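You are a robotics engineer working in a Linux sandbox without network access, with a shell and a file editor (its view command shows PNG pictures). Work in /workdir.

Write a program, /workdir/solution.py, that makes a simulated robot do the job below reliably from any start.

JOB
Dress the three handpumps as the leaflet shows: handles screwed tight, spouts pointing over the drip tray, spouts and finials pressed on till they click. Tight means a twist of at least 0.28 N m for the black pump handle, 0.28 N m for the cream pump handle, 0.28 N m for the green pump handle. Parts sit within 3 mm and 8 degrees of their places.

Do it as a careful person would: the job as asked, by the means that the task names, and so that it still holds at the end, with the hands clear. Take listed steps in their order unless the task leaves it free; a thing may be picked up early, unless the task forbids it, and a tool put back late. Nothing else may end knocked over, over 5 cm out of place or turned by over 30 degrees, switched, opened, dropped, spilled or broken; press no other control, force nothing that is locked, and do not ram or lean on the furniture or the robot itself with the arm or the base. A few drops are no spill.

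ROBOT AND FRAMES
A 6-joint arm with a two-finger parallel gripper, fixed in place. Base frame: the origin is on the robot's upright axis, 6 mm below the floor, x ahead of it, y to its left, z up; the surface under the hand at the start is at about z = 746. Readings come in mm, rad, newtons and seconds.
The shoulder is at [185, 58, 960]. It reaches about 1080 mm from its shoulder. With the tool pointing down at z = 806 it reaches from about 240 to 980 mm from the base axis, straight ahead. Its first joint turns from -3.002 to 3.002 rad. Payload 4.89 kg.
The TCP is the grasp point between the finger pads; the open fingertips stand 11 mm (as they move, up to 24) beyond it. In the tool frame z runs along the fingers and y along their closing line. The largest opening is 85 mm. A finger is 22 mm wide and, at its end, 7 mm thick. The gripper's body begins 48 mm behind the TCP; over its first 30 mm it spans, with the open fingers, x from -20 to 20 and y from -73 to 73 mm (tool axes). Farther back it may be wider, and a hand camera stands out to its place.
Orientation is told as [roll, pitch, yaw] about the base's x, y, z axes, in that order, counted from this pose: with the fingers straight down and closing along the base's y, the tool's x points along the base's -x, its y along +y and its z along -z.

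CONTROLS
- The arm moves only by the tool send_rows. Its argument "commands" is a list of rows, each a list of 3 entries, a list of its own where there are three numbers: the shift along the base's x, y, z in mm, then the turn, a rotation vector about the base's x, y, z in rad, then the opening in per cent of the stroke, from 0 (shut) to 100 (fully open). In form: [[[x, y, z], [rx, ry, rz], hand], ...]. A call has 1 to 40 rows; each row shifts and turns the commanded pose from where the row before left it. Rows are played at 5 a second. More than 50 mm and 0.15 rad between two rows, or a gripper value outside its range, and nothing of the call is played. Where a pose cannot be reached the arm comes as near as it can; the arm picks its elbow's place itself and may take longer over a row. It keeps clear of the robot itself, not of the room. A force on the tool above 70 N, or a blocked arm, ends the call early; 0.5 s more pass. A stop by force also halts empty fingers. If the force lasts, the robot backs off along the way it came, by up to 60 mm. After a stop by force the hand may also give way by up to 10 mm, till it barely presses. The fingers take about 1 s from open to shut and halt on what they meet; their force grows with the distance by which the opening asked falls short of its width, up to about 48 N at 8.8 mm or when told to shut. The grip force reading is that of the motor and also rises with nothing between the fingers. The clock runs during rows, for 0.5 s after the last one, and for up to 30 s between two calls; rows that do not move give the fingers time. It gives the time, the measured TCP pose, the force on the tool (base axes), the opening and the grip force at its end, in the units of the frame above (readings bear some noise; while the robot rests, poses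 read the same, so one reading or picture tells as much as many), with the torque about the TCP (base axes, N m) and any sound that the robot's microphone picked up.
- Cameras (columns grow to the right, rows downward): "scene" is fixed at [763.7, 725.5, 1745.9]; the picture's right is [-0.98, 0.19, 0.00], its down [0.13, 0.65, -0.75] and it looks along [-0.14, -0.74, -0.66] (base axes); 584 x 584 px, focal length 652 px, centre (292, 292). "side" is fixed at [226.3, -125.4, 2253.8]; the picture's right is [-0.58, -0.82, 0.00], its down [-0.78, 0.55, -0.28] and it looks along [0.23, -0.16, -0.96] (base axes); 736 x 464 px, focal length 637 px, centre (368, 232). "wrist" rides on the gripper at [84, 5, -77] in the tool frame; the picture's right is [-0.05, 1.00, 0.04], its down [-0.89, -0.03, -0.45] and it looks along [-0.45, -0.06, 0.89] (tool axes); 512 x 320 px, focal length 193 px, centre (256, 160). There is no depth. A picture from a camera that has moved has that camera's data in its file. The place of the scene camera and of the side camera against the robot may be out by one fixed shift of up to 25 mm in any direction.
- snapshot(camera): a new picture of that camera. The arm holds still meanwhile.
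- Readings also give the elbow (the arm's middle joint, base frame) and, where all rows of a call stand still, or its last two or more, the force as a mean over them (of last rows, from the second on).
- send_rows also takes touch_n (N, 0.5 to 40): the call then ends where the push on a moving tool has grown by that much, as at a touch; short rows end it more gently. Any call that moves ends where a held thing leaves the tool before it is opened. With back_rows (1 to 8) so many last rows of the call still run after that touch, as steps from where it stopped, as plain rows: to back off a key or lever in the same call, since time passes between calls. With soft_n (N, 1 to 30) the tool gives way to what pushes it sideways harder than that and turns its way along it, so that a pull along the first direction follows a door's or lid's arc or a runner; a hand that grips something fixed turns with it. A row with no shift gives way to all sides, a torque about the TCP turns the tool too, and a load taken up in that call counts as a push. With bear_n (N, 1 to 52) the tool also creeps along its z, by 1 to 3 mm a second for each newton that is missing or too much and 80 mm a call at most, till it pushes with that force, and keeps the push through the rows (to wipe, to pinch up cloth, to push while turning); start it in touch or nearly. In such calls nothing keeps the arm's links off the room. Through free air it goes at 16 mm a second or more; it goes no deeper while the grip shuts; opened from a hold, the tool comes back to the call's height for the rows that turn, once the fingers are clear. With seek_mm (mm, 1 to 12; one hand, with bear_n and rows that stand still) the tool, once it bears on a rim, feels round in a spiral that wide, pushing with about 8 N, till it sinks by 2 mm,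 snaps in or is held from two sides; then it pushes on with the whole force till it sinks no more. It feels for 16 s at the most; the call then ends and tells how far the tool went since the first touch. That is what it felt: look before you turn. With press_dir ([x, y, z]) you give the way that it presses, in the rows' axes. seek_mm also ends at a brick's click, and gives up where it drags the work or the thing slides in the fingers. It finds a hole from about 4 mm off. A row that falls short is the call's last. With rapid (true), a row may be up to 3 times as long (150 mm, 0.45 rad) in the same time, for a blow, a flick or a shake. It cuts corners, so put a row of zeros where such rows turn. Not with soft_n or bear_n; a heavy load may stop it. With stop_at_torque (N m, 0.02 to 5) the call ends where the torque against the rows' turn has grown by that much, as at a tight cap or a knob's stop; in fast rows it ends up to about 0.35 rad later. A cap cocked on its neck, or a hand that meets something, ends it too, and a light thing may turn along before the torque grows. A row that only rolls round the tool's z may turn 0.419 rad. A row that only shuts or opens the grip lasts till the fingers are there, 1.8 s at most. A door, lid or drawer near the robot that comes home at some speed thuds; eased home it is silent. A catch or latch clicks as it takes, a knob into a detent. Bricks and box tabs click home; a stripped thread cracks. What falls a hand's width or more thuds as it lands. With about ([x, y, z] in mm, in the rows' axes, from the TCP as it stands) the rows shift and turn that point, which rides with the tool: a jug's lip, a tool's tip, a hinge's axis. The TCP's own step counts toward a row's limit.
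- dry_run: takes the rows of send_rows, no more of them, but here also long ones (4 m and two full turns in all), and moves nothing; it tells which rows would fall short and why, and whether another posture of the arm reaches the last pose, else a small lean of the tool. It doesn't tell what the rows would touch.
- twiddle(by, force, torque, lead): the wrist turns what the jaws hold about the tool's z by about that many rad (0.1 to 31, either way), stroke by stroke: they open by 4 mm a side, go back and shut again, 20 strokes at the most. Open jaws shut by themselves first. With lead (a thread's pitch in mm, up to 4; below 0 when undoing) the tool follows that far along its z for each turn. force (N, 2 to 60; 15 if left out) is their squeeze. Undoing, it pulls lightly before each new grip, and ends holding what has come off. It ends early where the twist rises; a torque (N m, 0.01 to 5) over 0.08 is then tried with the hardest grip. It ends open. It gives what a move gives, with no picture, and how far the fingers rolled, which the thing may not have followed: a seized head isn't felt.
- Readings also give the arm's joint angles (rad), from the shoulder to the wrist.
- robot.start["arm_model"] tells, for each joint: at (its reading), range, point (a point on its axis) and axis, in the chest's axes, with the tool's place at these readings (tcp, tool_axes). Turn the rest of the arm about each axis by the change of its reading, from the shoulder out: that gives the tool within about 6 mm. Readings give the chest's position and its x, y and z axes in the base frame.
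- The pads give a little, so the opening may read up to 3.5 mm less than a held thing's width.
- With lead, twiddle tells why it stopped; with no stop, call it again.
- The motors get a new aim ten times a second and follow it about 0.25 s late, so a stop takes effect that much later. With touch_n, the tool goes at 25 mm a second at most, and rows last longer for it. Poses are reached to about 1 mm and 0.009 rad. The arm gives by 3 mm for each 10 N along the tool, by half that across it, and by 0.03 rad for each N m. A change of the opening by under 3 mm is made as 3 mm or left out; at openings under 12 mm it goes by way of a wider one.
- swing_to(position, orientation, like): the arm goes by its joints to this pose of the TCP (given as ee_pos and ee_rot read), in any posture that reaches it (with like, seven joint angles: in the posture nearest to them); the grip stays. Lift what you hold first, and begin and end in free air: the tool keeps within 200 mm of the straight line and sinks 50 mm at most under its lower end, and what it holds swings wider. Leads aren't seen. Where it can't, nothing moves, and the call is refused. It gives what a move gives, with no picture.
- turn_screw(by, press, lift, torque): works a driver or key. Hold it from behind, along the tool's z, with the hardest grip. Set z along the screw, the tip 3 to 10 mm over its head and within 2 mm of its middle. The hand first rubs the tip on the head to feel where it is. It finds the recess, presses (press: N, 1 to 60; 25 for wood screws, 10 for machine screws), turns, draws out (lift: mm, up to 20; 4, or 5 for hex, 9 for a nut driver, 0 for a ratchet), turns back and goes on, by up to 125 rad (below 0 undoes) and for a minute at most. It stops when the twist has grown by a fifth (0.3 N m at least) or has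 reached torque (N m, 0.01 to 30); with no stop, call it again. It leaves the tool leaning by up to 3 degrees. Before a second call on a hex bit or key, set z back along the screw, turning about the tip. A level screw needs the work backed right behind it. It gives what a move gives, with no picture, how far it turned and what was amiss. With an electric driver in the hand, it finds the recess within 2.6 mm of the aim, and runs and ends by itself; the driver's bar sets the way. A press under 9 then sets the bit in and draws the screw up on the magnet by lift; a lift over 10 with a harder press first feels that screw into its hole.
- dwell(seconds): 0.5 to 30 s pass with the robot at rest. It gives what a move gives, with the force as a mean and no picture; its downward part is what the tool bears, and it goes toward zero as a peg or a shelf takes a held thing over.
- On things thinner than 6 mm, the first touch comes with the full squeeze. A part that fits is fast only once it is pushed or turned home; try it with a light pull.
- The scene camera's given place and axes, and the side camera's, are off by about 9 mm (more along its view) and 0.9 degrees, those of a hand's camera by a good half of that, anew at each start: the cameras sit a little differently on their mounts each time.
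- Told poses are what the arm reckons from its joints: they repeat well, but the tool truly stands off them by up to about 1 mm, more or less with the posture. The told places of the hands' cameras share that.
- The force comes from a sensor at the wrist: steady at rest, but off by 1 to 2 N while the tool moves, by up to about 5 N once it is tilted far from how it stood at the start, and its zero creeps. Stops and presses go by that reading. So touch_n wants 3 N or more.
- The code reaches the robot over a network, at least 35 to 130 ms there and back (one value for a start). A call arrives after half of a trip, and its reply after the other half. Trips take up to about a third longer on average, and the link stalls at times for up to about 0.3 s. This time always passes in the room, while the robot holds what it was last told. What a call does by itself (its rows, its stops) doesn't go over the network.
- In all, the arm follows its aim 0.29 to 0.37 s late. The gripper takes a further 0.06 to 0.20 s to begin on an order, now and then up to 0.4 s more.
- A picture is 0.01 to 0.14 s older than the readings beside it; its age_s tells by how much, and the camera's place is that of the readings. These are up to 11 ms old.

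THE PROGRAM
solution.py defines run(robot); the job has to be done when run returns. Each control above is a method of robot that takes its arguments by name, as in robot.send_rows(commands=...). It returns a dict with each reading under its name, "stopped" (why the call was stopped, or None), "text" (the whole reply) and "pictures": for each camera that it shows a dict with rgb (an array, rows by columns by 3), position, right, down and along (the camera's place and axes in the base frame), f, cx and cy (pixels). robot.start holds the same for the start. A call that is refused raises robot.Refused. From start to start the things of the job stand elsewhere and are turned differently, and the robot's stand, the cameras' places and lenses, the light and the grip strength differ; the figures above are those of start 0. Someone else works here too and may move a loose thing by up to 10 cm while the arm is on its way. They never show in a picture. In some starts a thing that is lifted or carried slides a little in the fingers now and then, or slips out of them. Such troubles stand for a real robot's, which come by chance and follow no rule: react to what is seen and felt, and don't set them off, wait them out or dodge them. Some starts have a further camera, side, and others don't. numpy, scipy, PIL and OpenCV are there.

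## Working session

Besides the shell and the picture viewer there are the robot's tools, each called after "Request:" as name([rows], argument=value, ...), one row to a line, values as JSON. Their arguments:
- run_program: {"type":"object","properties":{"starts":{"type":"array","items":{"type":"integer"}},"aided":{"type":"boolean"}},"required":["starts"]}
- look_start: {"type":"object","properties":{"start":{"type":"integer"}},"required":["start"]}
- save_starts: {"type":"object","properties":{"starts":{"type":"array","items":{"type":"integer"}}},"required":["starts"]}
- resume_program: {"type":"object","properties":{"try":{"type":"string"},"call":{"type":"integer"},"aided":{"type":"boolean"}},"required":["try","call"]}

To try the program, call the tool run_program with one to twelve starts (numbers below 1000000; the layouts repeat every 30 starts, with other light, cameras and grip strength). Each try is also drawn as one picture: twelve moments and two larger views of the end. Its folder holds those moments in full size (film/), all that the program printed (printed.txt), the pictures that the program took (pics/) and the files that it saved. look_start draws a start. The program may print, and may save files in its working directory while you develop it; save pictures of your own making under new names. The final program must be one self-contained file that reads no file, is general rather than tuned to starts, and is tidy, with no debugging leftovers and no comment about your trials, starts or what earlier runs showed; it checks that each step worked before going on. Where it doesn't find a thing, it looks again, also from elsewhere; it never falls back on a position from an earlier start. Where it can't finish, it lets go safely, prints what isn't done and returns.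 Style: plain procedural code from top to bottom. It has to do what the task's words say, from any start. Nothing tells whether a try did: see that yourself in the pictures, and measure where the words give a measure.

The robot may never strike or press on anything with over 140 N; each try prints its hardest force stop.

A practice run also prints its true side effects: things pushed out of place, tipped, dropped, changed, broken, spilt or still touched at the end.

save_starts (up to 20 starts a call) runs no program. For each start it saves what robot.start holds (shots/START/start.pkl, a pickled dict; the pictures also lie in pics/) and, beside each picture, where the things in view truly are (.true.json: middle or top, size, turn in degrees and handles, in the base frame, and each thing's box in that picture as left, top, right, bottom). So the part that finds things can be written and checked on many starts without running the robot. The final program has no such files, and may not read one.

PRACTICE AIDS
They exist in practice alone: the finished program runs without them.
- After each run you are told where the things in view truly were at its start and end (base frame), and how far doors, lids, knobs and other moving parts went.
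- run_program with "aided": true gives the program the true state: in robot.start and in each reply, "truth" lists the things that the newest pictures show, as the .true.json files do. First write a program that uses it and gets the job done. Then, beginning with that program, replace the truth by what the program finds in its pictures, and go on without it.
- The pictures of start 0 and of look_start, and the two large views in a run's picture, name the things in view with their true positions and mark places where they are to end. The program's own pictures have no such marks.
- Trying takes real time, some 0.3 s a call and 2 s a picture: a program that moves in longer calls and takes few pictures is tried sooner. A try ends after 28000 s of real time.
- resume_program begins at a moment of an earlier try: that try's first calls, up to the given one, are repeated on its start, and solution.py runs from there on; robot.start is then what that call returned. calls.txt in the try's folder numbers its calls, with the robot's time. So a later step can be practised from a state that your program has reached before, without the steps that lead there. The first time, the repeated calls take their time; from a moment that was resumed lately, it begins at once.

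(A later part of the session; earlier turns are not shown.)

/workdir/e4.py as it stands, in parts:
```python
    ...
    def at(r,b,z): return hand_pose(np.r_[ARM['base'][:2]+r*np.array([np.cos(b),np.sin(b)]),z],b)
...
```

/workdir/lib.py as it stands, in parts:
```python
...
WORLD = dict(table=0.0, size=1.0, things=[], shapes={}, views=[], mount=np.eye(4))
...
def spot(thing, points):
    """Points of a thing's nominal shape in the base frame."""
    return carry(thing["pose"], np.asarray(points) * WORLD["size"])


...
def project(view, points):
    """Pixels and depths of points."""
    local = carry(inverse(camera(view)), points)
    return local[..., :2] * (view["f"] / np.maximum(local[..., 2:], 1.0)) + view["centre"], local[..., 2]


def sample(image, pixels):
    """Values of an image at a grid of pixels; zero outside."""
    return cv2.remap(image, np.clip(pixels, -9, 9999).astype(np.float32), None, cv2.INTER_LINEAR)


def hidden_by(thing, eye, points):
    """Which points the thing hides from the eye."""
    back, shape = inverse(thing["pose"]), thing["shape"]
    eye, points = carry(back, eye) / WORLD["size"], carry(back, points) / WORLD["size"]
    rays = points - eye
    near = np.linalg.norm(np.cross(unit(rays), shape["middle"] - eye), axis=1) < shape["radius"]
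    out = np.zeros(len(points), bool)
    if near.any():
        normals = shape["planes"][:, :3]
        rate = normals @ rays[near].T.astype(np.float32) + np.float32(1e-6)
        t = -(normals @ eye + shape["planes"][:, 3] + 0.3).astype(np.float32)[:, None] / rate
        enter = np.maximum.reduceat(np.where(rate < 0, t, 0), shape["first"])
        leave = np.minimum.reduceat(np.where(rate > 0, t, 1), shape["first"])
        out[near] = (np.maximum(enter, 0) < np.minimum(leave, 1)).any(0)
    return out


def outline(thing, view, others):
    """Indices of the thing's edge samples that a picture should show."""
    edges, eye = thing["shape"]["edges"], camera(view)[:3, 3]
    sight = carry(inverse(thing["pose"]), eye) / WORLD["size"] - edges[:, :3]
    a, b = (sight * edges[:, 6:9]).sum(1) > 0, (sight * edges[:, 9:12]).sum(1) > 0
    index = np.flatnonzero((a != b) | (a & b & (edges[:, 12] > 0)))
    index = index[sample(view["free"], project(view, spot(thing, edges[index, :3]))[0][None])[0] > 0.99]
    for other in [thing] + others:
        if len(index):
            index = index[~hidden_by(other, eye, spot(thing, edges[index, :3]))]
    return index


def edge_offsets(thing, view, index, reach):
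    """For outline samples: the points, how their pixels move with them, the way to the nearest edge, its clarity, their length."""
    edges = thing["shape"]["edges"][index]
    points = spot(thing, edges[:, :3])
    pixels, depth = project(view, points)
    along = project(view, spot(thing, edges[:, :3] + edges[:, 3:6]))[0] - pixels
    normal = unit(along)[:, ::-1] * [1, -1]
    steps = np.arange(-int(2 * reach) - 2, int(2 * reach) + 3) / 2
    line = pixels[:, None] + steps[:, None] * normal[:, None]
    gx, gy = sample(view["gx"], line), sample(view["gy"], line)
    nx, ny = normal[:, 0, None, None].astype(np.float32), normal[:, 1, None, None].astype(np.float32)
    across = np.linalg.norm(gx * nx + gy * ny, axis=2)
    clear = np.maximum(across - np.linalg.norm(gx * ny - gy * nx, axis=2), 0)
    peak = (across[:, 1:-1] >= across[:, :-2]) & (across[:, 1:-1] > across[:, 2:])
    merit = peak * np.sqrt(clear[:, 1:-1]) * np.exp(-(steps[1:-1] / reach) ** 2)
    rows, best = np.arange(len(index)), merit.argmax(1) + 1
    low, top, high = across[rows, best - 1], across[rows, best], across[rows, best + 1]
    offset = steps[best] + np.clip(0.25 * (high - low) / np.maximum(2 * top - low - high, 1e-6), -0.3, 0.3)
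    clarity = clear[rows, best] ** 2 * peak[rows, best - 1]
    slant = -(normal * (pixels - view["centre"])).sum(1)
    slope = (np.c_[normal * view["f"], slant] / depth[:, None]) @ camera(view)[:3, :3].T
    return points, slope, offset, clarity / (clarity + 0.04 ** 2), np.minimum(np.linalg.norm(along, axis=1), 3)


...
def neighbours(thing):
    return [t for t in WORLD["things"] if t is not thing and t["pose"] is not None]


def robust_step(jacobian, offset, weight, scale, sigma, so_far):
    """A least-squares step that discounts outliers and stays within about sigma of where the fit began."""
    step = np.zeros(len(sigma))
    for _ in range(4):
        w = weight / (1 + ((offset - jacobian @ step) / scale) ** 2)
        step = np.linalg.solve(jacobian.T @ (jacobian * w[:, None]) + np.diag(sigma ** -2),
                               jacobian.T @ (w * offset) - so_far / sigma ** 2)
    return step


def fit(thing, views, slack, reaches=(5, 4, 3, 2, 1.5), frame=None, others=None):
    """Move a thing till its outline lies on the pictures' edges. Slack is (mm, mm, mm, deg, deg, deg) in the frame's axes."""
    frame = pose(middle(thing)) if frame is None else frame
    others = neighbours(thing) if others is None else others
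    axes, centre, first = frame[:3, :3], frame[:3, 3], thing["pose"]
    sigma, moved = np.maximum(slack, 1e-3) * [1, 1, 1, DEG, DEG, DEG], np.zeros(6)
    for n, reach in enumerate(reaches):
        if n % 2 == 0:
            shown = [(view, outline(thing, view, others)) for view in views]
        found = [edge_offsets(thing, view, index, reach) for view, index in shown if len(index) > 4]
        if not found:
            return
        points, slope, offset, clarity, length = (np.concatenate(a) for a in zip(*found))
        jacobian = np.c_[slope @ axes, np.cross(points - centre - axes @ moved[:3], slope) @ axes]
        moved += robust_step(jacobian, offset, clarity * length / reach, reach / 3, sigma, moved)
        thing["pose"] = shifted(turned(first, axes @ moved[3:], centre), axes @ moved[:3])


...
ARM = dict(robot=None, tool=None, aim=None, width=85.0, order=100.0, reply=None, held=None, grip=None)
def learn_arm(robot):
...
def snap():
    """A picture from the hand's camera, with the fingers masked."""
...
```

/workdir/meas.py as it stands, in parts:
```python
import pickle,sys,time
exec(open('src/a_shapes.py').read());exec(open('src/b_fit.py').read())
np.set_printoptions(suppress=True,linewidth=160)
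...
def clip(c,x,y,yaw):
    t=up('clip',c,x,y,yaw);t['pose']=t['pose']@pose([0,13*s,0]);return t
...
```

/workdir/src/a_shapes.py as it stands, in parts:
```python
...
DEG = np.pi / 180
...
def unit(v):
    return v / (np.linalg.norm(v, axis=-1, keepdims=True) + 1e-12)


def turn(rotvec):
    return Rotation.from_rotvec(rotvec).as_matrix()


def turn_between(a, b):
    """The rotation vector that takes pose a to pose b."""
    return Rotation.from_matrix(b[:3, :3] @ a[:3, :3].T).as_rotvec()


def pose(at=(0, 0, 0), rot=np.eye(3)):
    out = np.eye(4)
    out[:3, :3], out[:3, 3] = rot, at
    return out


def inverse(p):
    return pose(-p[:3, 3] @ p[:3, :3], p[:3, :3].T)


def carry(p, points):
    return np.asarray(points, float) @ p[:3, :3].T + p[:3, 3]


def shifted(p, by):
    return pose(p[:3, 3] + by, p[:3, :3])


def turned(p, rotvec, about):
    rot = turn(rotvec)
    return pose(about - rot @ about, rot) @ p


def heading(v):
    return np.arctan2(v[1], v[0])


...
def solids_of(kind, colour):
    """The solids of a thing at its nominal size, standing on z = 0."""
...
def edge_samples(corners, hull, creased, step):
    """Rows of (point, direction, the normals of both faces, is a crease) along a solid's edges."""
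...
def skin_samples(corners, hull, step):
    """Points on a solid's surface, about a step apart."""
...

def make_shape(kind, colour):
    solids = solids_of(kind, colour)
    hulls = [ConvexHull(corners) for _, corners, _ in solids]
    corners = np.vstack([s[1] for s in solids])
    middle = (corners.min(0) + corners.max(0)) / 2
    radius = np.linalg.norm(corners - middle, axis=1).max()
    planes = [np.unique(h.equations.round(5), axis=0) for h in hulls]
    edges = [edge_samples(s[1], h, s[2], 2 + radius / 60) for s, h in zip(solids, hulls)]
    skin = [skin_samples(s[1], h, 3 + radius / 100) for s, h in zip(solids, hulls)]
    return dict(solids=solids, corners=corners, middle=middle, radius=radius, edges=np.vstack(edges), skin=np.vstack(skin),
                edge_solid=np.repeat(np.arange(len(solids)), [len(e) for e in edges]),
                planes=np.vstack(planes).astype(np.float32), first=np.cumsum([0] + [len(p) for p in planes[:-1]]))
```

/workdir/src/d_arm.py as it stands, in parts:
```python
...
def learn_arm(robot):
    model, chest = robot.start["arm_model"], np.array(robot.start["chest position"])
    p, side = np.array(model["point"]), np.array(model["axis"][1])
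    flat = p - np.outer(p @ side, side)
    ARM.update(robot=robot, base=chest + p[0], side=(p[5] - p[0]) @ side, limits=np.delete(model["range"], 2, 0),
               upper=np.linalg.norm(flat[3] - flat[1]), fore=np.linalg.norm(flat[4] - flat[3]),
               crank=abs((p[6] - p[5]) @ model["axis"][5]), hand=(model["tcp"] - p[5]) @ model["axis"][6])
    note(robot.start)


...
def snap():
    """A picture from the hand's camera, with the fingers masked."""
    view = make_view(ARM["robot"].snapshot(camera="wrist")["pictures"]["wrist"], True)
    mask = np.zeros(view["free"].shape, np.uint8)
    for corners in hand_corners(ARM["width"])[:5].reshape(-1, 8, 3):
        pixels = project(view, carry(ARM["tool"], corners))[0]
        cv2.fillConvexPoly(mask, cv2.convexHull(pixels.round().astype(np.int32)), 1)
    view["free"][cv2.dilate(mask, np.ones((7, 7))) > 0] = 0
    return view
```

View /workdir/v/a.png

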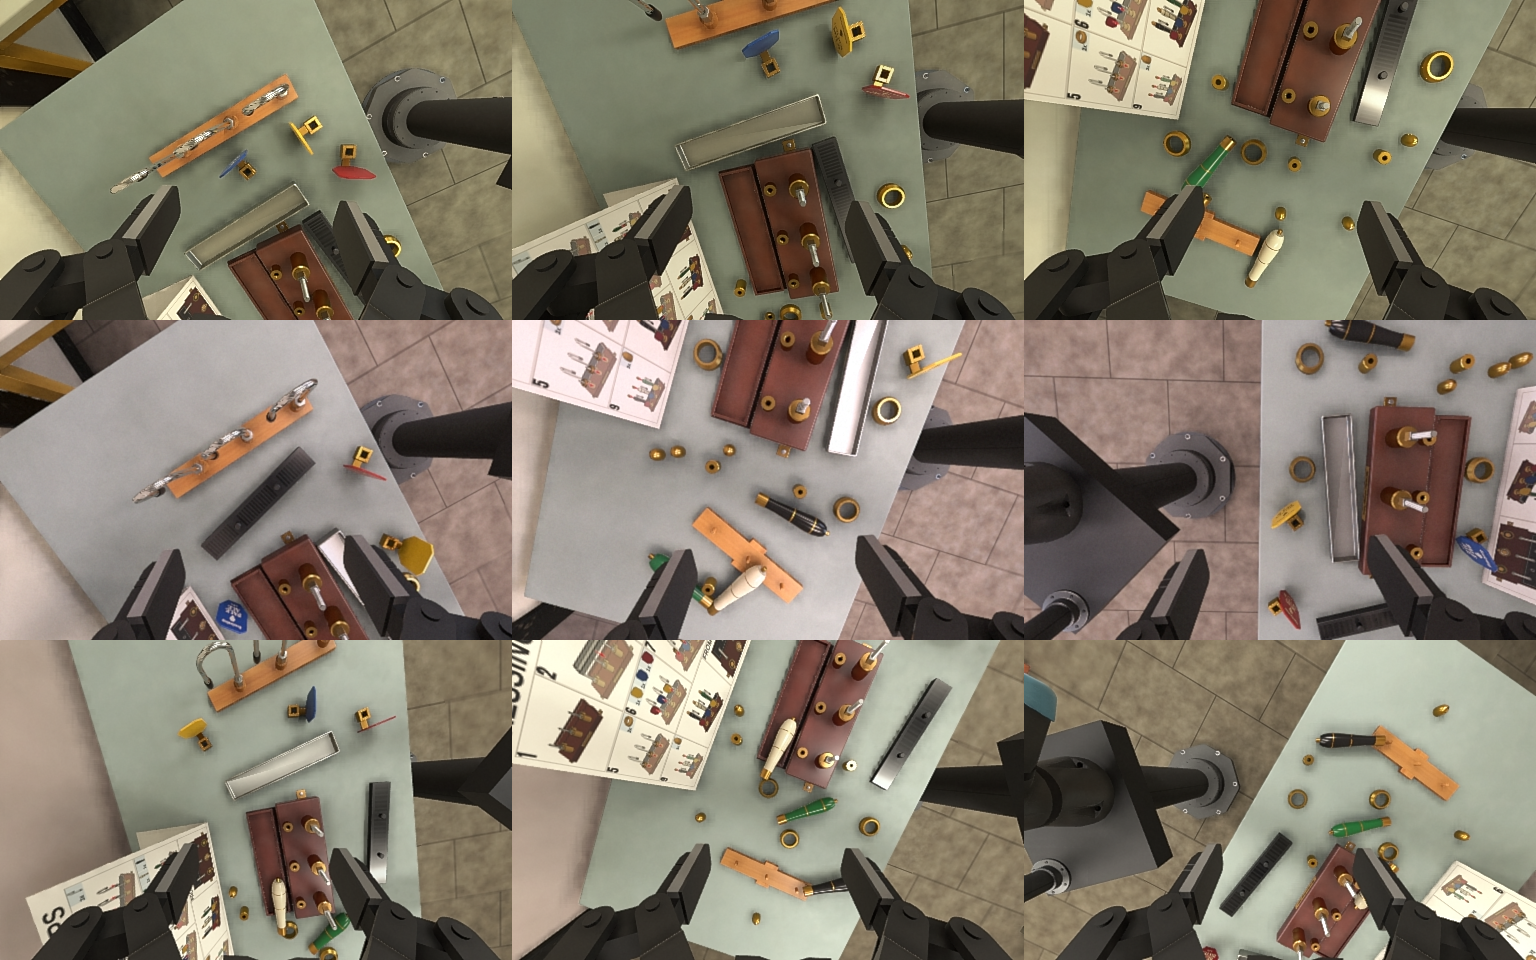

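```bash
cd /workdir && cat > off.py <<'EOF'
"""offline helpers"""
import pickle,types,time,glob,sys
exec(''.join(open(f).read() for f in sorted(glob.glob('/workdir/src/[a-w]_*.py'))))
np.set_printoptions(suppress=True,precision=2,linewidth=200)
def replay(shot):
    ARM['robot'].snapshot=lambda camera:dict(pictures=dict(wrist=shot['pic']))
    ARM.update(tool=shot['tool'],aim=shot['tool'],width=shot['width']);return snap()
def load(k,run=None):
    st=pickle.load(open(f'/workdir/shots/{k%30}/start.pkl','rb'));learn_arm(types.SimpleNamespace(start=st))
    f=sorted(glob.glob(f'/workdir/runs/{run or "*"}_start{k}/survey.pkl'))[-1];S=pickle.load(open(f,'rb'))
    WORLD.update(table=740.,size=1.,things=[],views=[],mount=np.eye(4))
    T={}
    for s in S:
        for t in s.get('truth') or []: T[tuple(t['centre'])]=t
    return [replay(s) for s in S],list(T.values())
def overlay(view,things,z=1):
    im=cv2.resize(view['rgb'],None,fx=z,fy=z,interpolation=cv2.INTER_CUBIC).clip(0,255).astype(np.uint8)
    C=dict(ferrule=(0,255,255),finial=(255,0,255),collar=(0,0,255))
    for t in things:
        if t['pose'] is None: continue
        i=outline(t,view,neighbours(t))
        if len(i):
            p=((project(view,spot(t,t['shape']['edges'][i,:3]))[0]+.5)*z).astype(int);im[p[:,1],p[:,0]]=C.get(t['kind'],(0,255,0))
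    return im
def show(ims,cols):
    ims=list(ims)
    h=max(i.shape[0] for i in ims);w=max(i.shape[1] for i in ims)
    ims=[np.pad(i,((0,h-i.shape[0]),(0,w-i.shape[1]),(0,0))) for i in ims]
    while len(ims)%cols: ims.append(ims[0]*0)
    cv2.imwrite('/workdir/v/a.png',np.vstack([np.hstack(ims[k:k+cols]) for k in range(0,len(ims),cols)]).clip(0,255).astype(np.uint8)[...,::-1])
EOF
python - <<'EOF'
from off import *
for k in range(12):
    V,T=load(k)
    if k==0: print(T[0],T[3],T[11],T[13],sep='\n')
    m=cv2.erode((V[0]['free']==0).astype(np.uint8),np.ones((21,21)))>0
    g=np.mean([np.median(v['rgb'][m],0) for v in V],0);g2=np.mean([v['rgb'][m].mean(0) for v in V],0)
    tray=[t for t in T if 'tray' in t['name']][0]
    def col(name):
        out=[]
        for t in T:
            if name in t['name']:
                for v in V:
                    p=project(v,np.array(t['centre'])+np.random.randn(9,3)*3)[0][None];out+=list(sample(v['rgb'],p)[0][sample(v['free'],p)[0]>.9])
        l=np.log(np.median(out,0)/g2*g2.mean()+8);return np.array([l[0]-l[1],l[1]-l[2],l.mean()])
    print(k,g2.round(),'fin',col('finial'),'cream',col('cream'),'grid',col('grid'),'tray',col('tray'))
EOF
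```

```text
{'name': 'drip tray', 'centre': [467.0, -302.0, 756.0], 'size': [286.0, 55.0, 21.0], 'yaw': 40.0, 'tilt': 0, 'foot_top_z': [746.0, 767.0]}
{'name': 'red pump clip', 'centre': [231.0, -382.0, 781.0], 'size': [63.0, 48.0, 70.0], 'yaw': 67.0, 'tilt': 0, 'foot_top_z': [746.0, 816.0]}
{'name': 'black pump handle', 'centre': [670.0, -136.0, 761.0], 'size': [36.0, 34.0, 157.0], 'yaw': 157.0, 'tilt': 87, 'foot_top_z': [735.0, 788.0]}
{'name': 'swan neck spout', 'centre': [165.0, -645.0, 840.0], 'size': [17.0, 77.0, 160.0], 'yaw': -127.0, 'tilt': 2, 'foot_top_z': [759.0, 921.0]}
0 [59. 52. 49.] fin [0.27 0.74 4.28] cream [0.01 0.08 5.26] grid [-0.   -0.02  3.72] tray [-0.04 -0.01  4.96]
1 [71. 68. 63.] fin [0.19 0.47 4.42] cream [0.02 0.07 5.33] grid [-0.   -0.03  4.09] tray [-0.03 -0.05  5.34]
2 [45. 42. 35.] fin [0.2  0.89 4.5 ] cream [-0.01  0.06  5.4 ] grid [ 0.   -0.03  4.07] tray [-0.02  0.07  4.86]
3 [78. 70. 65.] fin [0.13 0.29 4.75] cream [-0.07  0.05  5.5 ] grid [-0.   -0.01  4.16] tray [-0.05 -0.04  5.49]
4 [41. 34. 32.] fin [0.05 0.37 4.81] cream [-0.01  0.09  5.18] grid [0.   0.   3.72] tray [-0.03  0.03  4.8 ]
5 [55. 51. 45.] fin [0.21 0.5  4.63] cream [0.03 0.09 5.31] grid [-0.03 -0.04  4.29] tray [0.   0.05 4.96]
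6 [69. 57. 46.] fin [0.24 0.7  4.47] cream [-0.06  0.06  5.4 ] grid [ 0.   -0.01  4.07] tray [-0.03 -0.02  5.04]
7 [73. 69. 63.] fin [0.25 0.95 4.3 ] cream [0.01 0.08 5.28] grid [-0.01 -0.05  3.88] tray [-0.05 -0.05  5.45]
8 [55. 52. 45.] fin [0.18 0.35 4.73] cream [-0.03  0.01  5.44] grid [-0.02  0.02  4.01] tray [-0.03  0.02  4.86]
9 [57. 51. 44.] fin [0.22 0.71 4.38] cream [0.03 0.06 5.16] grid [ 0.01 -0.02  3.95] tray [-0.02 -0.02  5.  ]
10 [63. 56. 47.] fin [0.22 0.65 4.28] cream [-0.01  0.06  5.34] grid [-0.   -0.01  4.06] tray [-0.01 -0.03  4.99]
11 [51. 45. 44.] fin [-0.    0.2   4.82] cream [-0.    0.09  5.45] grid [0.03 0.01 4.09] tray [-0.02 -0.01  5.17]
```

```bash
cd /workdir && python - <<'EOF'
s=open('src/a_shapes.py').read()
a=s.index('def make_shape')
s=s[:a]+'''def make_shape(kind, colour):
    solids = solids_of(kind, colour)
    hulls = [ConvexHull(corners) for _, corners, _ in solids]
    corners = np.vstack([s[1] for s in solids])
    centre = (corners.min(0) + corners.max(0)) / 2
    radius = np.linalg.norm(corners - centre, axis=1).max()
    planes = [np.unique(h.equations.round(5), axis=0) for h in hulls]
    edges = [edge_samples(s[1], h, s[2], 2 + radius / 60) for s, h in zip(solids, hulls)]
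    skin = [skin_samples(s[1], h, 2.5 + radius / 80) for s, h in zip(solids, hulls)]
    for i, k in itertools.combinations(range(len(solids)), 2):
        skin[i] = skin[i][(skin[i] @ planes[k][:, :3].T + planes[k][:, 3]).max(1) > 0.15]
    return dict(corners=corners, middle=centre, radius=radius, edges=np.vstack(edges), skin=np.vstack(skin),
                paint=np.repeat([s[0] for s in solids], [len(points) for points in skin]),
                inner=np.vstack([points + 2 * unit(s[1].mean(0) - points) for s, points in zip(solids, skin)]),
                planes=np.vstack(planes).astype(np.float32), first=np.cumsum([0] + [len(p) for p in planes[:-1]]))
'''
open('src/a_shapes.py','w').write(s)
EOF
cat > src/b_fit.py <<'EOF'


# ---------------------------------------------------------------- fitting outlines to pictures

WORLD = dict(table=0.0, size=1.0, things=[], shapes={}, views=[], mount=np.eye(4), grey=np.ones(3))

# The logarithms of red over green, of green over blue and of the brightness; then how widely each of them varies.
PAINTS = dict(brass=(0.25, 0.85, 4.5, 0.14, 0.4, 0.9), wood=(0.42, 0.6, 4.8, 0.13, 0.25, 0.5),
              varnish=(0.45, 0.15, 4.1, 0.25, 0.2, 0.5), steel=(0, 0, 5.0, 0.08, 0.1, 0.7), paper=(0, 0, 5.45, 0.08, 0.1, 0.2),
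              black=(0, 0, 3.8, 0.1, 0.12, 0.55), cream=(0.02, 0.1, 5.3, 0.06, 0.08, 0.3), green=(-0.7, 0.45, 4.2, 0.35, 0.3, 0.7),
              red=(1.0, 0, 4.2, 0.35, 0.3, 0.7), blue=(-0.4, -0.6, 4.2, 0.3, 0.3, 0.7), yellow=(0.15, 1.1, 4.7, 0.15, 0.4, 0.6))


def make_thing(kind, colour=None, at=None):
    if (kind, colour) not in WORLD["shapes"]:
        WORLD["shapes"][kind, colour] = make_shape(kind, colour)
    return dict(kind=kind, colour=colour, shape=WORLD["shapes"][kind, colour], pose=at)


def spot(thing, points):
    """Points of a thing's nominal shape in the base frame."""
    return carry(thing["pose"], np.asarray(points) * WORLD["size"])


def middle(thing):
    return spot(thing, thing["shape"]["middle"])


def neighbours(thing):
    return [t for t in WORLD["things"] if t is not thing and t["pose"] is not None]


def depth_in(thing, points):
    """How deep the points lie in a thing; below zero outside it."""
    shape = thing["shape"]
    local = carry(inverse(thing["pose"]), points) / WORLD["size"]
    return -np.maximum.reduceat(shape["planes"][:, :3] @ local.T + shape["planes"][:, 3:], shape["first"]).min(0)


def camera(view):
    return view["told"] @ WORLD["mount"]


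def project(view, points):
    """Pixels and depths of points."""
    local = carry(inverse(camera(view)), points)
    return local[..., :2] * (view["f"] / np.maximum(local[..., 2:], 1.0)) + view["centre"], local[..., 2]


def sample(image, pixels):
    """Values of an image at a grid of pixels; zero outside."""
    return cv2.remap(image, np.clip(pixels, -9, 9999).astype(np.float32), None, cv2.INTER_LINEAR)


def gradients(rgb):
    """Slopes of brightness and of two hues, relative to the light there."""
    mixed = rgb @ np.array([[0.3, 0.9, -0.55], [0.55, 0, 1.1], [0.15, -0.9, -0.55]], np.float32)
    mixed = cv2.GaussianBlur(mixed, (0, 0), 0.6)
    light = 8 * (cv2.blur(mixed[..., 0], (19, 19))[..., None] + 30)
    return cv2.Sobel(mixed, -1, 1, 0) / light, cv2.Sobel(mixed, -1, 0, 1) / light


def make_view(picture):
    axes = Rotation.from_matrix(np.stack([picture["right"], picture["down"], picture["along"]], 1)).as_matrix()
    rgb = np.asarray(picture["rgb"], np.float32)
    return dict(rgb=rgb, slopes=gradients(rgb), told=pose(picture["position"], axes), f=picture["f"],
                centre=np.array([picture["cx"], picture["cy"]]) - 0.5,
                free=np.pad(np.ones(np.array(rgb.shape[:2]) - 8, np.float32), 4))


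def likeness(rgb, paint):
    """How well colours suit a paint, from 0 to 1."""
    if paint == "hole":
        return 1 - likeness(rgb, "brass")
    tones = np.log(rgb / WORLD["grey"] + 8) @ np.array([[1, 0, 1 / 3], [-1, 1, 1 / 3], [0, -1, 1 / 3]])
    off = (((tones - PAINTS[paint][:3]) / PAINTS[paint][3:]) ** 2).sum(-1)
    return (1 / (1 + (off / 4) ** 3)).astype(np.float32)


def hidden_by(thing, eye, points):
    """Which points the thing hides from the eye."""
    back, shape = inverse(thing["pose"]), thing["shape"]
    eye, points = carry(back, eye) / WORLD["size"], carry(back, points) / WORLD["size"]
    normals = shape["planes"][:, :3]
    rate = normals @ (points - eye).T.astype(np.float32) + np.float32(1e-6)
    t = -(normals @ eye + shape["planes"][:, 3] + 0.3).astype(np.float32)[:, None] / rate
    enter = np.maximum.reduceat(np.where(rate < 0, t, 0), shape["first"])
    leave = np.minimum.reduceat(np.where(rate > 0, t, 1), shape["first"])
    return (np.maximum(enter, 0) < np.minimum(leave, 1)).any(0)


def in_sight(view, points, things):
    """Indices of the points that a picture shows, with these things in the way."""
    eye = camera(view)[:3, 3]
    pixels, depth = project(view, points)
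    index = np.flatnonzero((sample(view["free"], pixels[None])[0] > 0.99) & (depth > 10))
    rays = unit(points - eye)
    for thing in things:
        to = middle(thing) - eye
        near = index[to @ to - (rays[index] @ to) ** 2 < (thing["shape"]["radius"] * WORLD["size"]) ** 2]
        if len(near):
            index = np.setdiff1d(index, near[hidden_by(thing, eye, points[near])], assume_unique=True)
    return index


def contour(thing, eye):
    """Indices of the edge samples that bound the thing, or are creases, as seen from the eye."""
    edges = thing["shape"]["edges"]
    sight = carry(inverse(thing["pose"]), eye) / WORLD["size"] - edges[:, :3]
    a, b = (sight * edges[:, 6:9]).sum(1) > 0, (sight * edges[:, 9:12]).sum(1) > 0
    return np.flatnonzero((a != b) | (a & b & (edges[:, 12] > 0)))


def outline(thing, view, others):
    """Indices of the thing's edge samples that a picture should show."""
    index = contour(thing, camera(view)[:3, 3])
    return index[in_sight(view, spot(thing, thing["shape"]["edges"][index, :3]), [thing] + others)]


def edge_offsets(thing, view, index, reach):
    """For outline samples: the points, how their pixels move with them, the way to the nearest edge, its clarity, their length."""
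    edges = thing["shape"]["edges"][index]
    points = spot(thing, edges[:, :3])
    pixels, depth = project(view, points)
    along = project(view, spot(thing, edges[:, :3] + edges[:, 3:6]))[0] - pixels
    normal = unit(along)[:, ::-1] * [1, -1]
    steps = np.arange(-int(2 * reach) - 2, int(2 * reach) + 3) / 2
    gx, gy = (sample(image, pixels[:, None] + steps[:, None] * normal[:, None]) for image in view["slopes"])
    nx, ny = normal[:, 0, None, None].astype(np.float32), normal[:, 1, None, None].astype(np.float32)
    across = np.linalg.norm(gx * nx + gy * ny, axis=2)
    clear = np.maximum(across - np.linalg.norm(gx * ny - gy * nx, axis=2), 0)
    peak = (across[:, 1:-1] >= across[:, :-2]) & (across[:, 1:-1] > across[:, 2:])
    merit = peak * np.sqrt(clear[:, 1:-1]) * np.exp(-(steps[1:-1] / reach) ** 2)
    rows, best = np.arange(len(index)), merit.argmax(1) + 1
    low, top, high = across[rows, best - 1], across[rows, best], across[rows, best + 1]
    offset = steps[best] + np.clip(0.25 * (high - low) / np.maximum(2 * top - low - high, 1e-6), -0.3, 0.3)
    clarity = clear[rows, best] ** 2 * peak[rows, best - 1]
    slant = -(normal * (pixels - view["centre"])).sum(1)
    slope = (np.c_[normal * view["f"], slant] / depth[:, None]) @ camera(view)[:3, :3].T
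    return points, slope, offset, clarity / (clarity + 0.04 ** 2), np.minimum(np.linalg.norm(along, axis=1), 3)


def robust_step(jacobian, offset, weight, scale, sigma, so_far):
    """A least-squares step that discounts outliers and stays within about sigma of where the fit began."""
    step = np.zeros(len(sigma))
    for _ in range(4):
        w = weight / (1 + ((offset - jacobian @ step) / scale) ** 2)
        step = np.linalg.solve(jacobian.T @ (jacobian * w[:, None]) + np.diag(sigma ** -2),
                               jacobian.T @ (w * offset) - so_far / sigma ** 2)
    return step


def fit(thing, views, slack, reaches=(5, 4, 3, 2, 1.5), frame=None):
    """Move a thing till its outline lies on the pictures' edges. Slack is (mm, mm, mm, deg, deg, deg) in the frame's axes."""
    frame = pose(middle(thing)) if frame is None else frame
    axes, centre, first = frame[:3, :3], frame[:3, 3], thing["pose"]
    sigma, moved = np.maximum(slack, 1e-3) * [1, 1, 1, DEG, DEG, DEG], np.zeros(6)
    for n, reach in enumerate(reaches):
        if n % 3 == 0:
            shown = [(view, outline(thing, view, neighbours(thing))) for view in views]
        found = [edge_offsets(thing, view, index, reach) for view, index in shown if len(index) > 4]
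        if not found:
            return
        points, slope, offset, clarity, length = (np.concatenate(a) for a in zip(*found))
        jacobian = np.c_[slope @ axes, np.cross(points - centre - axes @ moved[:3], slope) @ axes]
        moved += robust_step(jacobian, offset, clarity * length / reach, reach / 3, sigma, moved)
        thing["pose"] = shifted(turned(first, axes @ moved[3:], centre), axes @ moved[:3])


def calibrate(things, views, reaches):
    """Fit the camera's seat on the hand, the table's height, the common size and the places of standing things together."""
    sigma = np.array([4, 4, 4, 0.008, 0.008, 0.008, 10, 0.05] + [10, 10, 0.1] * len(things))
    for reach in reaches:
        rows = []
        for (k, thing), view in itertools.product(enumerate(things), views):
            index, eye = outline(thing, view, neighbours(thing)), camera(view)
            if len(index) > 4:
                points, slope, offset, clarity, length = edge_offsets(thing, view, index, reach)
                arm, own = points - thing["pose"][:3, 3], np.zeros((len(index), 3 * len(things)))
                own[:, 3 * k:3 * k + 3] = np.c_[slope[:, :2], np.cross(arm, slope)[:, 2]]
                rows.append(np.c_[offset, clarity * length / reach, -slope @ eye[:3, :3], np.cross(slope, points - eye[:3, 3]) @ eye[:3, :3],
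                                  slope[:, 2], (slope * arm).sum(1), own])
        rows = np.vstack(rows)
        so_far = np.r_[WORLD["mount"][:3, 3], turn_between(pose(), WORLD["mount"]), np.zeros(len(sigma) - 6)]
        step = robust_step(rows[:, 2:], rows[:, 0], rows[:, 1] / 50, reach / 3, sigma, so_far)
        WORLD.update(mount=WORLD["mount"] @ pose(step[:3], turn(step[3:6])), table=WORLD["table"] + step[6], size=WORLD["size"] * (1 + step[7]))
        for thing, (dx, dy, spin) in zip(things, step[8:].reshape(-1, 3)):
            thing["pose"] = shifted(turned(thing["pose"], Z * spin, thing["pose"][:3, 3]), [dx, dy, step[6]])


def thinned(rows, count):
    """An even choice of at most so many rows."""
    return rows[np.unique((np.arange(count) * 0.618034 % 1 * len(rows)).astype(int))] if len(rows) > count else rows


def edge_match(thing, views):
    """The share of the thing's outline that lies on an edge."""
    good = total = 0.0
    for view in views:
        index = outline(thing, view, neighbours(thing))
        if len(index) > 4:
            _, _, offset, clarity, length = edge_offsets(thing, view, index, 2)
            good += (length * clarity * np.exp(-(offset / 1.2) ** 2)).sum()
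            total += length.sum()
    return good / (total + 10)


def paint_match(thing, views):
    """The share of the thing's surface that has the right colour."""
    shape, good, total = thing["shape"], 0.0, 0
    chosen = thinned(np.arange(len(shape["skin"])), 200)
    for view in views:
        index = chosen[in_sight(view, spot(thing, shape["skin"][chosen]), [thing] + neighbours(thing))]
        for paint in set(shape["paint"][index]):
            points = spot(thing, shape["inner"][index[shape["paint"][index] == paint]])
            good += likeness(sample(view["rgb"], project(view, points)[0][None]), paint).sum()
        total += len(index)
    return good / (total + 5)


def match(thing, views):
    return edge_match(thing, views) * np.sqrt(paint_match(thing, views))
EOF
cat > src/c_find.py <<'EOF'


# ---------------------------------------------------------------- finding things

CELL = 3.0


def make_chart(views, low, high):
    """A grid over a part of the table, on which the pictures are laid at one height after another."""
    return dict(views=views, low=np.array(low, float), shape=tuple(((np.array(high) - low) / CELL).astype(int)), layers={}, images={})


def laid_flat(chart, view, image, height):
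    back = inverse(camera(view))
    lens = np.array([[view["f"], 0, view["centre"][0]], [0, view["f"], view["centre"][1]], [0, 0, 1]])
    warp = lens @ np.c_[back[:3, :2] * CELL, carry(back, [*chart["low"], height])]
    return cv2.warpPerspective(image, warp, chart["shape"], flags=cv2.INTER_LINEAR | cv2.WARP_INVERSE_MAP)


def layer(chart, height, paint):
    """What the pictures agree on at a height: a paint's likeness or, with no paint, the edges' doubled direction."""
    if (height, paint) not in chart["layers"]:
        total, weights = 0, np.float32(0.1)
        for k, view in enumerate(chart["views"]):
            eye = camera(view)
            if (k, paint) not in chart["images"]:
                image = likeness(view["rgb"], paint) if paint else view["rgb"]
                chart["images"][k, paint] = cv2.GaussianBlur(image, (0, 0), 0.3 * CELL * view["f"] / (eye[2, 3] - WORLD["table"]))
            if k not in chart["images"]:
                rays = np.dstack([(np.indices(view["free"].shape)[::-1].transpose(1, 2, 0) - view["centre"]) / view["f"], 1 + 0 * view["free"]])
                chart["images"][k] = view["free"] * np.maximum(-unit(rays) @ eye[2, :3], 0).astype(np.float32) ** 4
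            flat, weight = (laid_flat(chart, view, chart["images"][key], height) for key in ((k, paint), k))
            if not paint:
                gx, gy = gradients(flat)
                flat = np.stack([gx * gx - gy * gy, 2 * gx * gy]) @ np.ones(3, np.float32)
                flat /= np.hypot(*flat) + 0.06 ** 2
            total, weights = total + flat * weight, weights + weight
        chart["layers"][height, paint] = total / weights
    return chart["layers"][height, paint]


def resting(thing, tilt, lift=0):
    """The thing's pose when it rests with this tilt (a rotation vector in degrees), with its middle over the origin."""
    rot = turn(np.array(tilt) * DEG)
    centre, low = rot @ thing["shape"]["middle"], (thing["shape"]["corners"] @ rot[2]).min()
    return pose(Z * (WORLD["table"] + lift) - np.r_[centre[:2], low] * WORLD["size"], rot)


def candidates(chart, thing, rest, spins, count):
    """The places and turns at which a resting thing suits the chart best, as (merit, pose)."""
    model, shape, above = dict(thing, pose=rest), thing["shape"], np.array([20, 10, 9000])
    edges = shape["edges"][contour(model, above)]
    edges = edges[~hidden_by(model, above, spot(model, edges[:, :3])) & (np.abs(unit(edges[:, 3:6]) @ rest[2, :3]) < 0.4)]
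    edges = thinned(edges[spot(model, edges[:, :3])[:, 2] < WORLD["table"] + 90], 70)
    skin = spot(model, shape["skin"])
    index = thinned(np.flatnonzero((skin[:, 2] < WORLD["table"] + 60) & ~hidden_by(model, above, skin)), 40)
    points = spot(model, np.vstack([edges[:, :3], shape["inner"][index]]))
    heights = 6 * np.round(points[:, 2] / 6)
    layers = [layer(chart, h, paint) for h, paint in zip(heights, [None] * len(edges) + list(shape["paint"][index]))]
    columns, rows = chart["shape"]
    best, best_spin = np.zeros((2, rows, columns), np.float32)
    for spin in spins:
        steps = np.round(points @ turn(Z * spin).T / CELL).astype(int)
        doubled = 2 * (heading(rest[:3, :3] @ edges[:, 3:6].T) + spin)
        sums = np.zeros((2, rows * columns), np.float32)
        for k, shift in enumerate(np.clip(steps[:, 1] * columns + steps[:, 0], 1 - rows * columns, rows * columns - 1)):
            target, source = (slice(max(s, 0), rows * columns + min(s, 0)) for s in (-shift, shift))
            if k < len(edges):
                sums[0, target] -= np.float32([np.cos(doubled[k]), np.sin(doubled[k])]) @ layers[k].reshape(2, -1)[:, source]
            else:
                sums[1, target] += layers[k].ravel()[source]
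        merit = (sums[0] / len(edges) * sums[1] / len(index)).reshape(rows, columns)
        best_spin[merit > best] = spin
        best = np.maximum(best, merit)
    found = []
    for _ in range(count):
        row, column = np.unravel_index(best.argmax(), best.shape)
        found.append((best[row, column], pose([*(chart["low"] + CELL * np.array([column, row])), 0], turn(Z * best_spin[row, column])) @ rest))
        cv2.circle(best, (int(column), int(row)), 5, 0, -1)
    return found
EOF
sed -i 's/make_view(ARM\["robot"\].snapshot(camera="wrist")\["pictures"\]\["wrist"\], True)/make_view(ARM["robot"].snapshot(camera="wrist")["pictures"]["wrist"])/' src/d_arm.py
cat >> off.py <<'EOF'
def grey(V):
    m=cv2.erode((V[0]['free']==0).astype(np.uint8),np.ones((21,21)))>0;g=np.mean([v['rgb'][m].mean(0) for v in V],0);WORLD['grey']=g/g.mean()
EOF
cat > t1.py <<'EOF'
from off import *
ims=[]
for k in map(int,sys.argv[1:]):
    V,T=load(k);grey(V);tray=[t for t in T if 'tray' in t['name']][0]
    E=np.array([camera(v)[:2,3] for v in V]);ch=make_chart(V,E.min(0)-300,E.max(0)+300)
    P=make_thing('plinth');t0=time.time()
    c=candidates(ch,P,resting(P,(0,0,0)),np.arange(0,360,3)*DEG,3)
    print(k,ch['shape'],'%.1fs'%(time.time()-t0),tray['size'][0]/300,tray['foot_top_z'][0],[(round(float(m),3),p[:2,3].round(),round(heading(p[:3,0])/DEG)) for m,p in c])
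    P['pose']=c[0][1];ims.append(overlay(V[3],[P]))
show(ims,3)
EOF
python t1.py 0 1 2 3 4 5 6 7 8 9 10 11
```

```text
0 (np.int64(452), np.int64(495)) 1.7s 0.9533333333333334 746.0 [(0.299, array([ 533., -376.]), -129), (0.188, array([ 547., -361.]), -132), (0.184, array([ 509., -403.]), -129)]
1 (np.int64(479), np.int64(479)) 1.7s 0.9766666666666667 749.0 [(0.231, array([ 484., -482.]), -141), (0.156, array([ 501., -474.]), -144), (0.147, array([ 469., -497.]), -141)]
2 (np.int64(494), np.int64(468)) 1.7s 1.05 732.0 [(0.317, array([ 520., -504.]), -138), (0.227, array([ 505., -516.]), -138), (0.198, array([ 493., -528.]), -138)]
3 (np.int64(531), np.int64(448)) 1.6s 1.0433333333333332 749.0 [(0.223, array([ 349., -620.]), -132), (0.189, array([ 342., -627.]), -138), (0.173, array([ 357., -630.]), -138)]
4 (np.int64(424), np.int64(509)) 1.6s 0.9266666666666666 747.0 [(0.238, array([ 532., -370.]), -135), (0.195, array([ 545., -363.]), -132), (0.167, array([ 527., -387.]), -132)]
5 (np.int64(466), np.int64(487)) 1.7s 0.9266666666666666 741.0 [(0.163, array([ 494., -426.]), -135), (0.148, array([ 514., -414.]), -138), (0.135, array([ 544., -471.]), -138)]
6 (np.int64(487), np.int64(471)) 1.7s 1.0 731.0 [(0.337, array([ 494., -495.]), -141), (0.193, array([ 479., -507.]), -141), (0.192, array([ 581., -426.]), -141)]
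7 (np.int64(432), np.int64(506)) 1.6s 0.9633333333333334 748.0 [(0.289, array([ 530., -375.]), -141), (0.198, array([ 518., -387.]), -141), (0.175, array([ 609., -308.]), -138)]
8 (np.int64(405), np.int64(515)) 1.6s 0.94 732.0 [(0.241, array([ 589., -312.]), -132), (0.201, array([ 601., -300.]), -132), (0.174, array([ 670., -222.]), -132)]
9 (np.int64(399), np.int64(523)) 1.7s 0.99 740.0 [(0.22, array([ 631., -298.]), -129), (0.142, array([ 613., -319.]), -129), (0.121, array([ 654., -275.]), -132)]
10 (np.int64(408), np.int64(517)) 1.7s 0.95 750.0 [(0.19, array([ 590., -291.]), -132), (0.143, array([ 600., -282.]), -129), (0.142, array([ 660., -324.]), -129)]
11 (np.int64(461), np.int64(492)) 1.8s 1.06 730.0 [(0.269, array([ 536., -483.]), -138), (0.2, array([ 524., -495.]), -138), (0.18, array([ 553., -469.]), -141)]
```

```bash
cd /workdir && cat >> src/c_find.py <<'EOF'


def best_views(views, at, count):
    """The pictures that show a place most closely."""
    around = at + np.array(list(itertools.product((-20, 0, 20), repeat=3)))
    worth = [len(in_sight(view, around, [])) / np.linalg.norm(camera(view)[:3, 3] - at) ** 2 for view in views]
    return [views[k] for k in np.argsort(worth)[::-1][:count] if worth[k] > 0]


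def chart_round(views, at, reach):
    return make_chart(views, at[:2] - reach, at[:2] + reach)


def whole_chart(views):
    eyes = np.array([camera(view)[:2, 3] for view in views])
    return make_chart(views, eyes.min(0) - 420, eyes.max(0) + 420)


def find_plinth(plinth, views):
    """Find the plinth, and with it the table's height and the size of all things."""
    rough = candidates(whole_chart(views), plinth, resting(plinth, (0, 0, 0)), np.arange(0, 360, 3) * DEG, 1)[0][1]
    chart, tried = chart_round(views, rough[:3, 3], 270), []
    for table, size in itertools.product(WORLD["table"] + np.arange(-24, 25, 6), np.arange(0.88, 1.13, 0.02)):
        WORLD.update(table=table, size=size)
        spins = heading(rough[:3, 0]) + np.arange(-4, 5) * DEG
        tried.append((*candidates(chart, plinth, resting(plinth, (0, 0, 0)), spins, 1)[0], table, size))
    _, plinth["pose"], WORLD["table"], WORLD["size"] = max(tried, key=lambda entry: entry[0])
    calibrate([plinth], views, (4, 4, 3, 3, 2, 2, 1.5, 1.5))
EOF
cat > t1.py <<'EOF'
from off import *
ims=[]
for k in map(int,sys.argv[1:]):
    V,T=load(k);grey(V);tray=[t for t in T if 'tray' in t['name']][0]
    P=make_thing('plinth');t0=time.time();WORLD['things']=[P];find_plinth(P,V)
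    print(k,'%.1fs ds %.4f dz %.1f'%(time.time()-t0,WORLD['size']-tray['size'][0]/300,WORLD['table']-tray['foot_top_z'][0]),P['pose'][:2,3],'%.1f'%(heading(P['pose'][:3,0])/DEG),WORLD['mount'][:3,3],turn_between(pose(),WORLD['mount'])*1000,'%.2f %.2f'%(edge_match(P,V),paint_match(P,V)),flush=True)
    pickle.dump((P['pose'],WORLD['size'],WORLD['table'],WORLD['mount']),open(f'v/cal{k}.pkl','wb'))
EOF
export OMP_NUM_THREADS=1 OPENBLAS_NUM_THREADS=1; python t1.py 0 1 2 3 4 5 & python t1.py 6 7 8 9 10 11; wait
```

```text
0 7.3s ds -0.0002 dz 1.8 [ 536.53 -373.1 ] -130.2 [ 1.59 -0.91 -0.24] [3.48 3.08 3.83] 0.68 0.79
6 7.9s ds 0.0008 dz -5.1 [ 497.22 -497.75] -141.8 [-4.57 -1.74 -0.52] [ 6.07 -0.09  3.21] 0.69 0.78
1 7.7s ds -0.0017 dz 3.1 [ 491.12 -486.79] -141.6 [-4.33 -0.08  0.1 ] [10.54 -0.68 -1.66] 0.65 0.83
7 7.1s ds 0.0034 dz 0.6 [ 528.1  -380.16] -139.9 [ 1.76 -1.21 -0.03] [ 5.58  1.46 -8.17] 0.70 0.80
8 7.4s ds 0.0044 dz 0.1 [ 597.96 -308.84] -131.9 [ 0.09 -1.64 -0.47] [-2.61 -1.13 -2.49] 0.63 0.84
2 7.9s ds -0.0011 dz -4.2 [ 518.47 -503.45] -137.0 [-0.56  2.03  0.46] [-3.16  0.04 -2.43] 0.69 0.82
3 8.4s ds 0.0115 dz -2.4 [ 349.16 -615.04] -135.9 [0.56 0.16 0.05] [-2.69  1.82 -7.04] 0.45 0.76
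9 8.9s ds 0.0042 dz 1.8 [ 635.95 -300.65] -129.6 [-3.    1.81  0.43] [ 0.31 -1.52 11.2 ] 0.67 0.53
4 7.5s ds 0.0029 dz -6.9 [ 540.23 -373.52] -133.4 [3.07 1.5  0.14] [0.7  1.69 1.17] 0.60 0.77
10 8.2s ds 0.0026 dz 5.3 [ 597.81 -293.12] -131.2 [-1.99 -0.93 -0.16] [ 3.23 -1.18  3.32] 0.61 0.84
5 7.7s ds 0.0025 dz -1.8 [ 510.56 -423.47] -135.3 [-2.93  1.16  0.18] [-2.15 -3.08 -3.13] 0.62 0.78
11 7.5s ds 0.0051 dz -0.7 [ 534.46 -477.18] -136.8 [1.62 2.9  0.4 ] [-8.58  3.82  8.62] 0.56 0.82
```

```bash
cd /workdir && cat >> src/c_find.py <<'EOF'


def overlaps(thing):
    """Whether the thing would lie inside another one."""
    points = spot(thing, thinned(thing["shape"]["inner"], 150))
    near = [t for t in neighbours(thing) if np.linalg.norm(middle(t) - middle(thing)) < t["shape"]["radius"] + thing["shape"]["radius"]]
    return any((depth_in(t, points) > 0).mean() > 0.12 for t in near)


def upright(thing):
    return thing["pose"][2, 2] > 0.97


def settle(thing, views, reaches=(4, 3, 2, 2, 1.5)):
    """Fit a thing at rest: one that stands on the table can only slide and turn."""
    standing = upright(thing) and abs(thing["pose"][2, 3] - WORLD["table"]) < 0.5
    fit(thing, views, (5, 5, 0, 0, 0, 5) if standing else (5, 5, 5, 4, 4, 4), reaches)


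RESTS = {"handle": [((87, 0, 0), 0), ((90, 0, 0), 12)]}
ROUND = ("collar", "ferrule", "finial", "handle")


def search(things, chart, rests=None):
    """Give each of these things the best free place that the chart offers it."""
    guesses = []
    for thing in {id(t["shape"]): t for t in things}.values():
        for tilt, lift in rests or RESTS.get(thing["kind"], [((0, 0, 0), 0)]):
            step = 7 if thing["kind"] in ROUND and not any(tilt) else min(6 / thing["shape"]["radius"], 0.3)
            places = candidates(chart, thing, resting(thing, tilt, lift), np.arange(0, 2 * np.pi, step), 60)
            free = (guess for guess in (dict(thing, pose=at) for merit, at in places if merit > 0.02) if not overlaps(guess))
            for guess in itertools.islice(free, len(things) + 4):
                views = best_views(chart["views"], middle(guess), 5)
                settle(guess, views)
                guesses.append((match(guess, views), guess))
    for score, guess in sorted(guesses, key=lambda entry: -entry[0]):
        wanting = [t for t in things if t["pose"] is None and t["shape"] is guess["shape"]]
        if not overlaps(guess):
            DEBUG.append((guess["kind"], bool(wanting), score))
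        if wanting and score > 0.1 and not overlaps(guess):
            wanting[0]["pose"] = guess["pose"]
DEBUG=[]
EOF
cat > t2.py <<'EOF'
from off import *
for k in map(int,sys.argv[1:]):
    V,T=load(k);grey(V);P=make_thing('plinth');WORLD['things']=[P];t0=time.time()
    P['pose'],WORLD['size'],WORLD['table'],WORLD['mount']=pickle.load(open(f'v/cal{k}.pkl','rb'));ch=whole_chart(V);out=''
    for g in ([('leaflet',None)],[('spout rack',None)],[('grid',None)],[('tray',None)],[('handle',c) for c in('black','cream','green')],[('peg board',None)],[('clip',c) for c in('red','blue','yellow')],[('collar',None)]*3,[('ferrule',None),('finial',None)]*3):
        th=[make_thing(*a) for a in g];WORLD['things']+=th;DEBUG.clear();search(th,ch)
        out+='%s %.2f/%.2f | '%(g[0][0][:4],min([d[2] for d in DEBUG if d[1]],default=0),max([d[2] for d in DEBUG if not d[1]],default=0))
    err=[]
    for t in T:
        c=[np.linalg.norm(middle(q)[:2]-t['centre'][:2]) for q in WORLD['things'] if q['pose'] is not None and q['kind']==t['name'].split()[-1] and (q['colour'] or '') in t['name']]
        if 'spout' not in t['name'] and min(c,default=999)>4: err.append((t['name'],round(min(c,default=999))))
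    print(k,'%.0fs'%(time.time()-t0),out,err,flush=True)
    pickle.dump([(t['kind'],t['colour'],t['pose']) for t in WORLD['things']],open(f'v/found{k}.pkl','wb'))
EOF
export OMP_NUM_THREADS=1 OPENBLAS_NUM_THREADS=1; python t2.py 0 1 2 3 4 5 & python t2.py 6 7 8 9 10 11; wait
```

```text
0 25s leaf 0.63/0.23 | spou 0.46/0.36 | grid 0.76/0.00 | tray 0.58/0.00 | hand 0.59/0.27 | peg  0.56/0.00 | clip 0.54/0.16 | coll 0.67/0.16 | ferr 0.70/0.25 |  []
6 26s leaf 0.29/0.00 | spou 0.48/0.32 | grid 0.66/0.00 | tray 0.60/0.00 | hand 0.51/0.26 | peg  0.51/0.00 | clip 0.44/0.18 | coll 0.61/0.11 | ferr 0.63/0.22 |  []
7 23s leaf 0.28/0.22 | spou 0.56/0.42 | grid 0.75/0.00 | tray 0.64/0.00 | hand 0.59/0.22 | peg  0.61/0.00 | clip 0.58/0.28 | coll 0.67/0.15 | ferr 0.66/0.20 |  []
1 25s leaf 0.67/0.38 | spou 0.43/0.27 | grid 0.70/0.00 | tray 0.63/0.00 | hand 0.47/0.28 | peg  0.42/0.00 | clip 0.53/0.20 | coll 0.62/0.17 | ferr 0.61/0.34 |  []
8 22s leaf 0.34/0.20 | spou 0.45/0.34 | grid 0.63/0.00 | tray 0.55/0.00 | hand 0.50/0.21 | peg  0.50/0.00 | clip 0.46/0.15 | coll 0.60/0.14 | ferr 0.65/0.23 |  []
2 24s leaf 0.52/0.00 | spou 0.51/0.00 | grid 0.63/0.00 | tray 0.48/0.00 | hand 0.50/0.27 | peg  0.62/0.00 | clip 0.59/0.28 | coll 0.66/0.00 | ferr 0.66/0.39 |  []
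9 22s leaf 0.67/0.43 | spou 0.54/0.00 | grid 0.71/0.00 | tray 0.59/0.00 | hand 0.56/0.20 | peg  0.56/0.00 | clip 0.54/0.26 | coll 0.63/0.00 | ferr 0.53/0.36 |  []
3 23s leaf 0.22/0.12 | spou 0.41/0.00 | grid 0.49/0.00 | tray 0.39/0.00 | hand 0.24/0.22 | peg  0.28/0.00 | clip 0.38/0.20 | coll 0.41/0.00 | ferr 0.23/0.28 |  [('drip tray', 8), ('drip grid', 11), ('pillar collar', 8), ('red pump clip', 10), ('handle ferrule', 7), ('pillar collar', 11), ('blue pump clip', 63), ('handle ferrule', 12), ('pillar collar', 10), ('yellow pump clip', 9), ('handle ferrule', 7), ('brass finial', 319), ('cream pump handle', 7), ('brass finial', 9)]
10 20s leaf 0.56/0.00 | spou 0.48/0.00 | grid 0.72/0.00 | tray 0.55/0.00 | hand 0.52/0.20 | peg  0.50/0.00 | clip 0.45/0.15 | coll 0.56/0.11 | ferr 0.54/0.26 |  []
4 21s leaf 0.38/0.00 | spou 0.50/0.26 | grid 0.68/0.00 | tray 0.59/0.00 | hand 0.46/0.24 | peg  0.45/0.00 | clip 0.50/0.20 | coll 0.52/0.23 | ferr 0.42/0.24 |  []
11 20s leaf 0.30/0.00 | spou 0.49/0.30 | grid 0.72/0.00 | tray 0.57/0.00 | hand 0.44/0.25 | peg  0.49/0.00 | clip 0.39/0.15 | coll 0.47/0.00 | ferr 0.36/0.22 |  [('drip grid', 4)]
5 20s leaf 0.44/0.20 | spou 0.47/0.36 | grid 0.75/0.00 | tray 0.54/0.21 | hand 0.56/0.26 | peg  0.52/0.00 | clip 0.50/0.18 | coll 0.59/0.20 | ferr 0.66/0.25 |  []
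```

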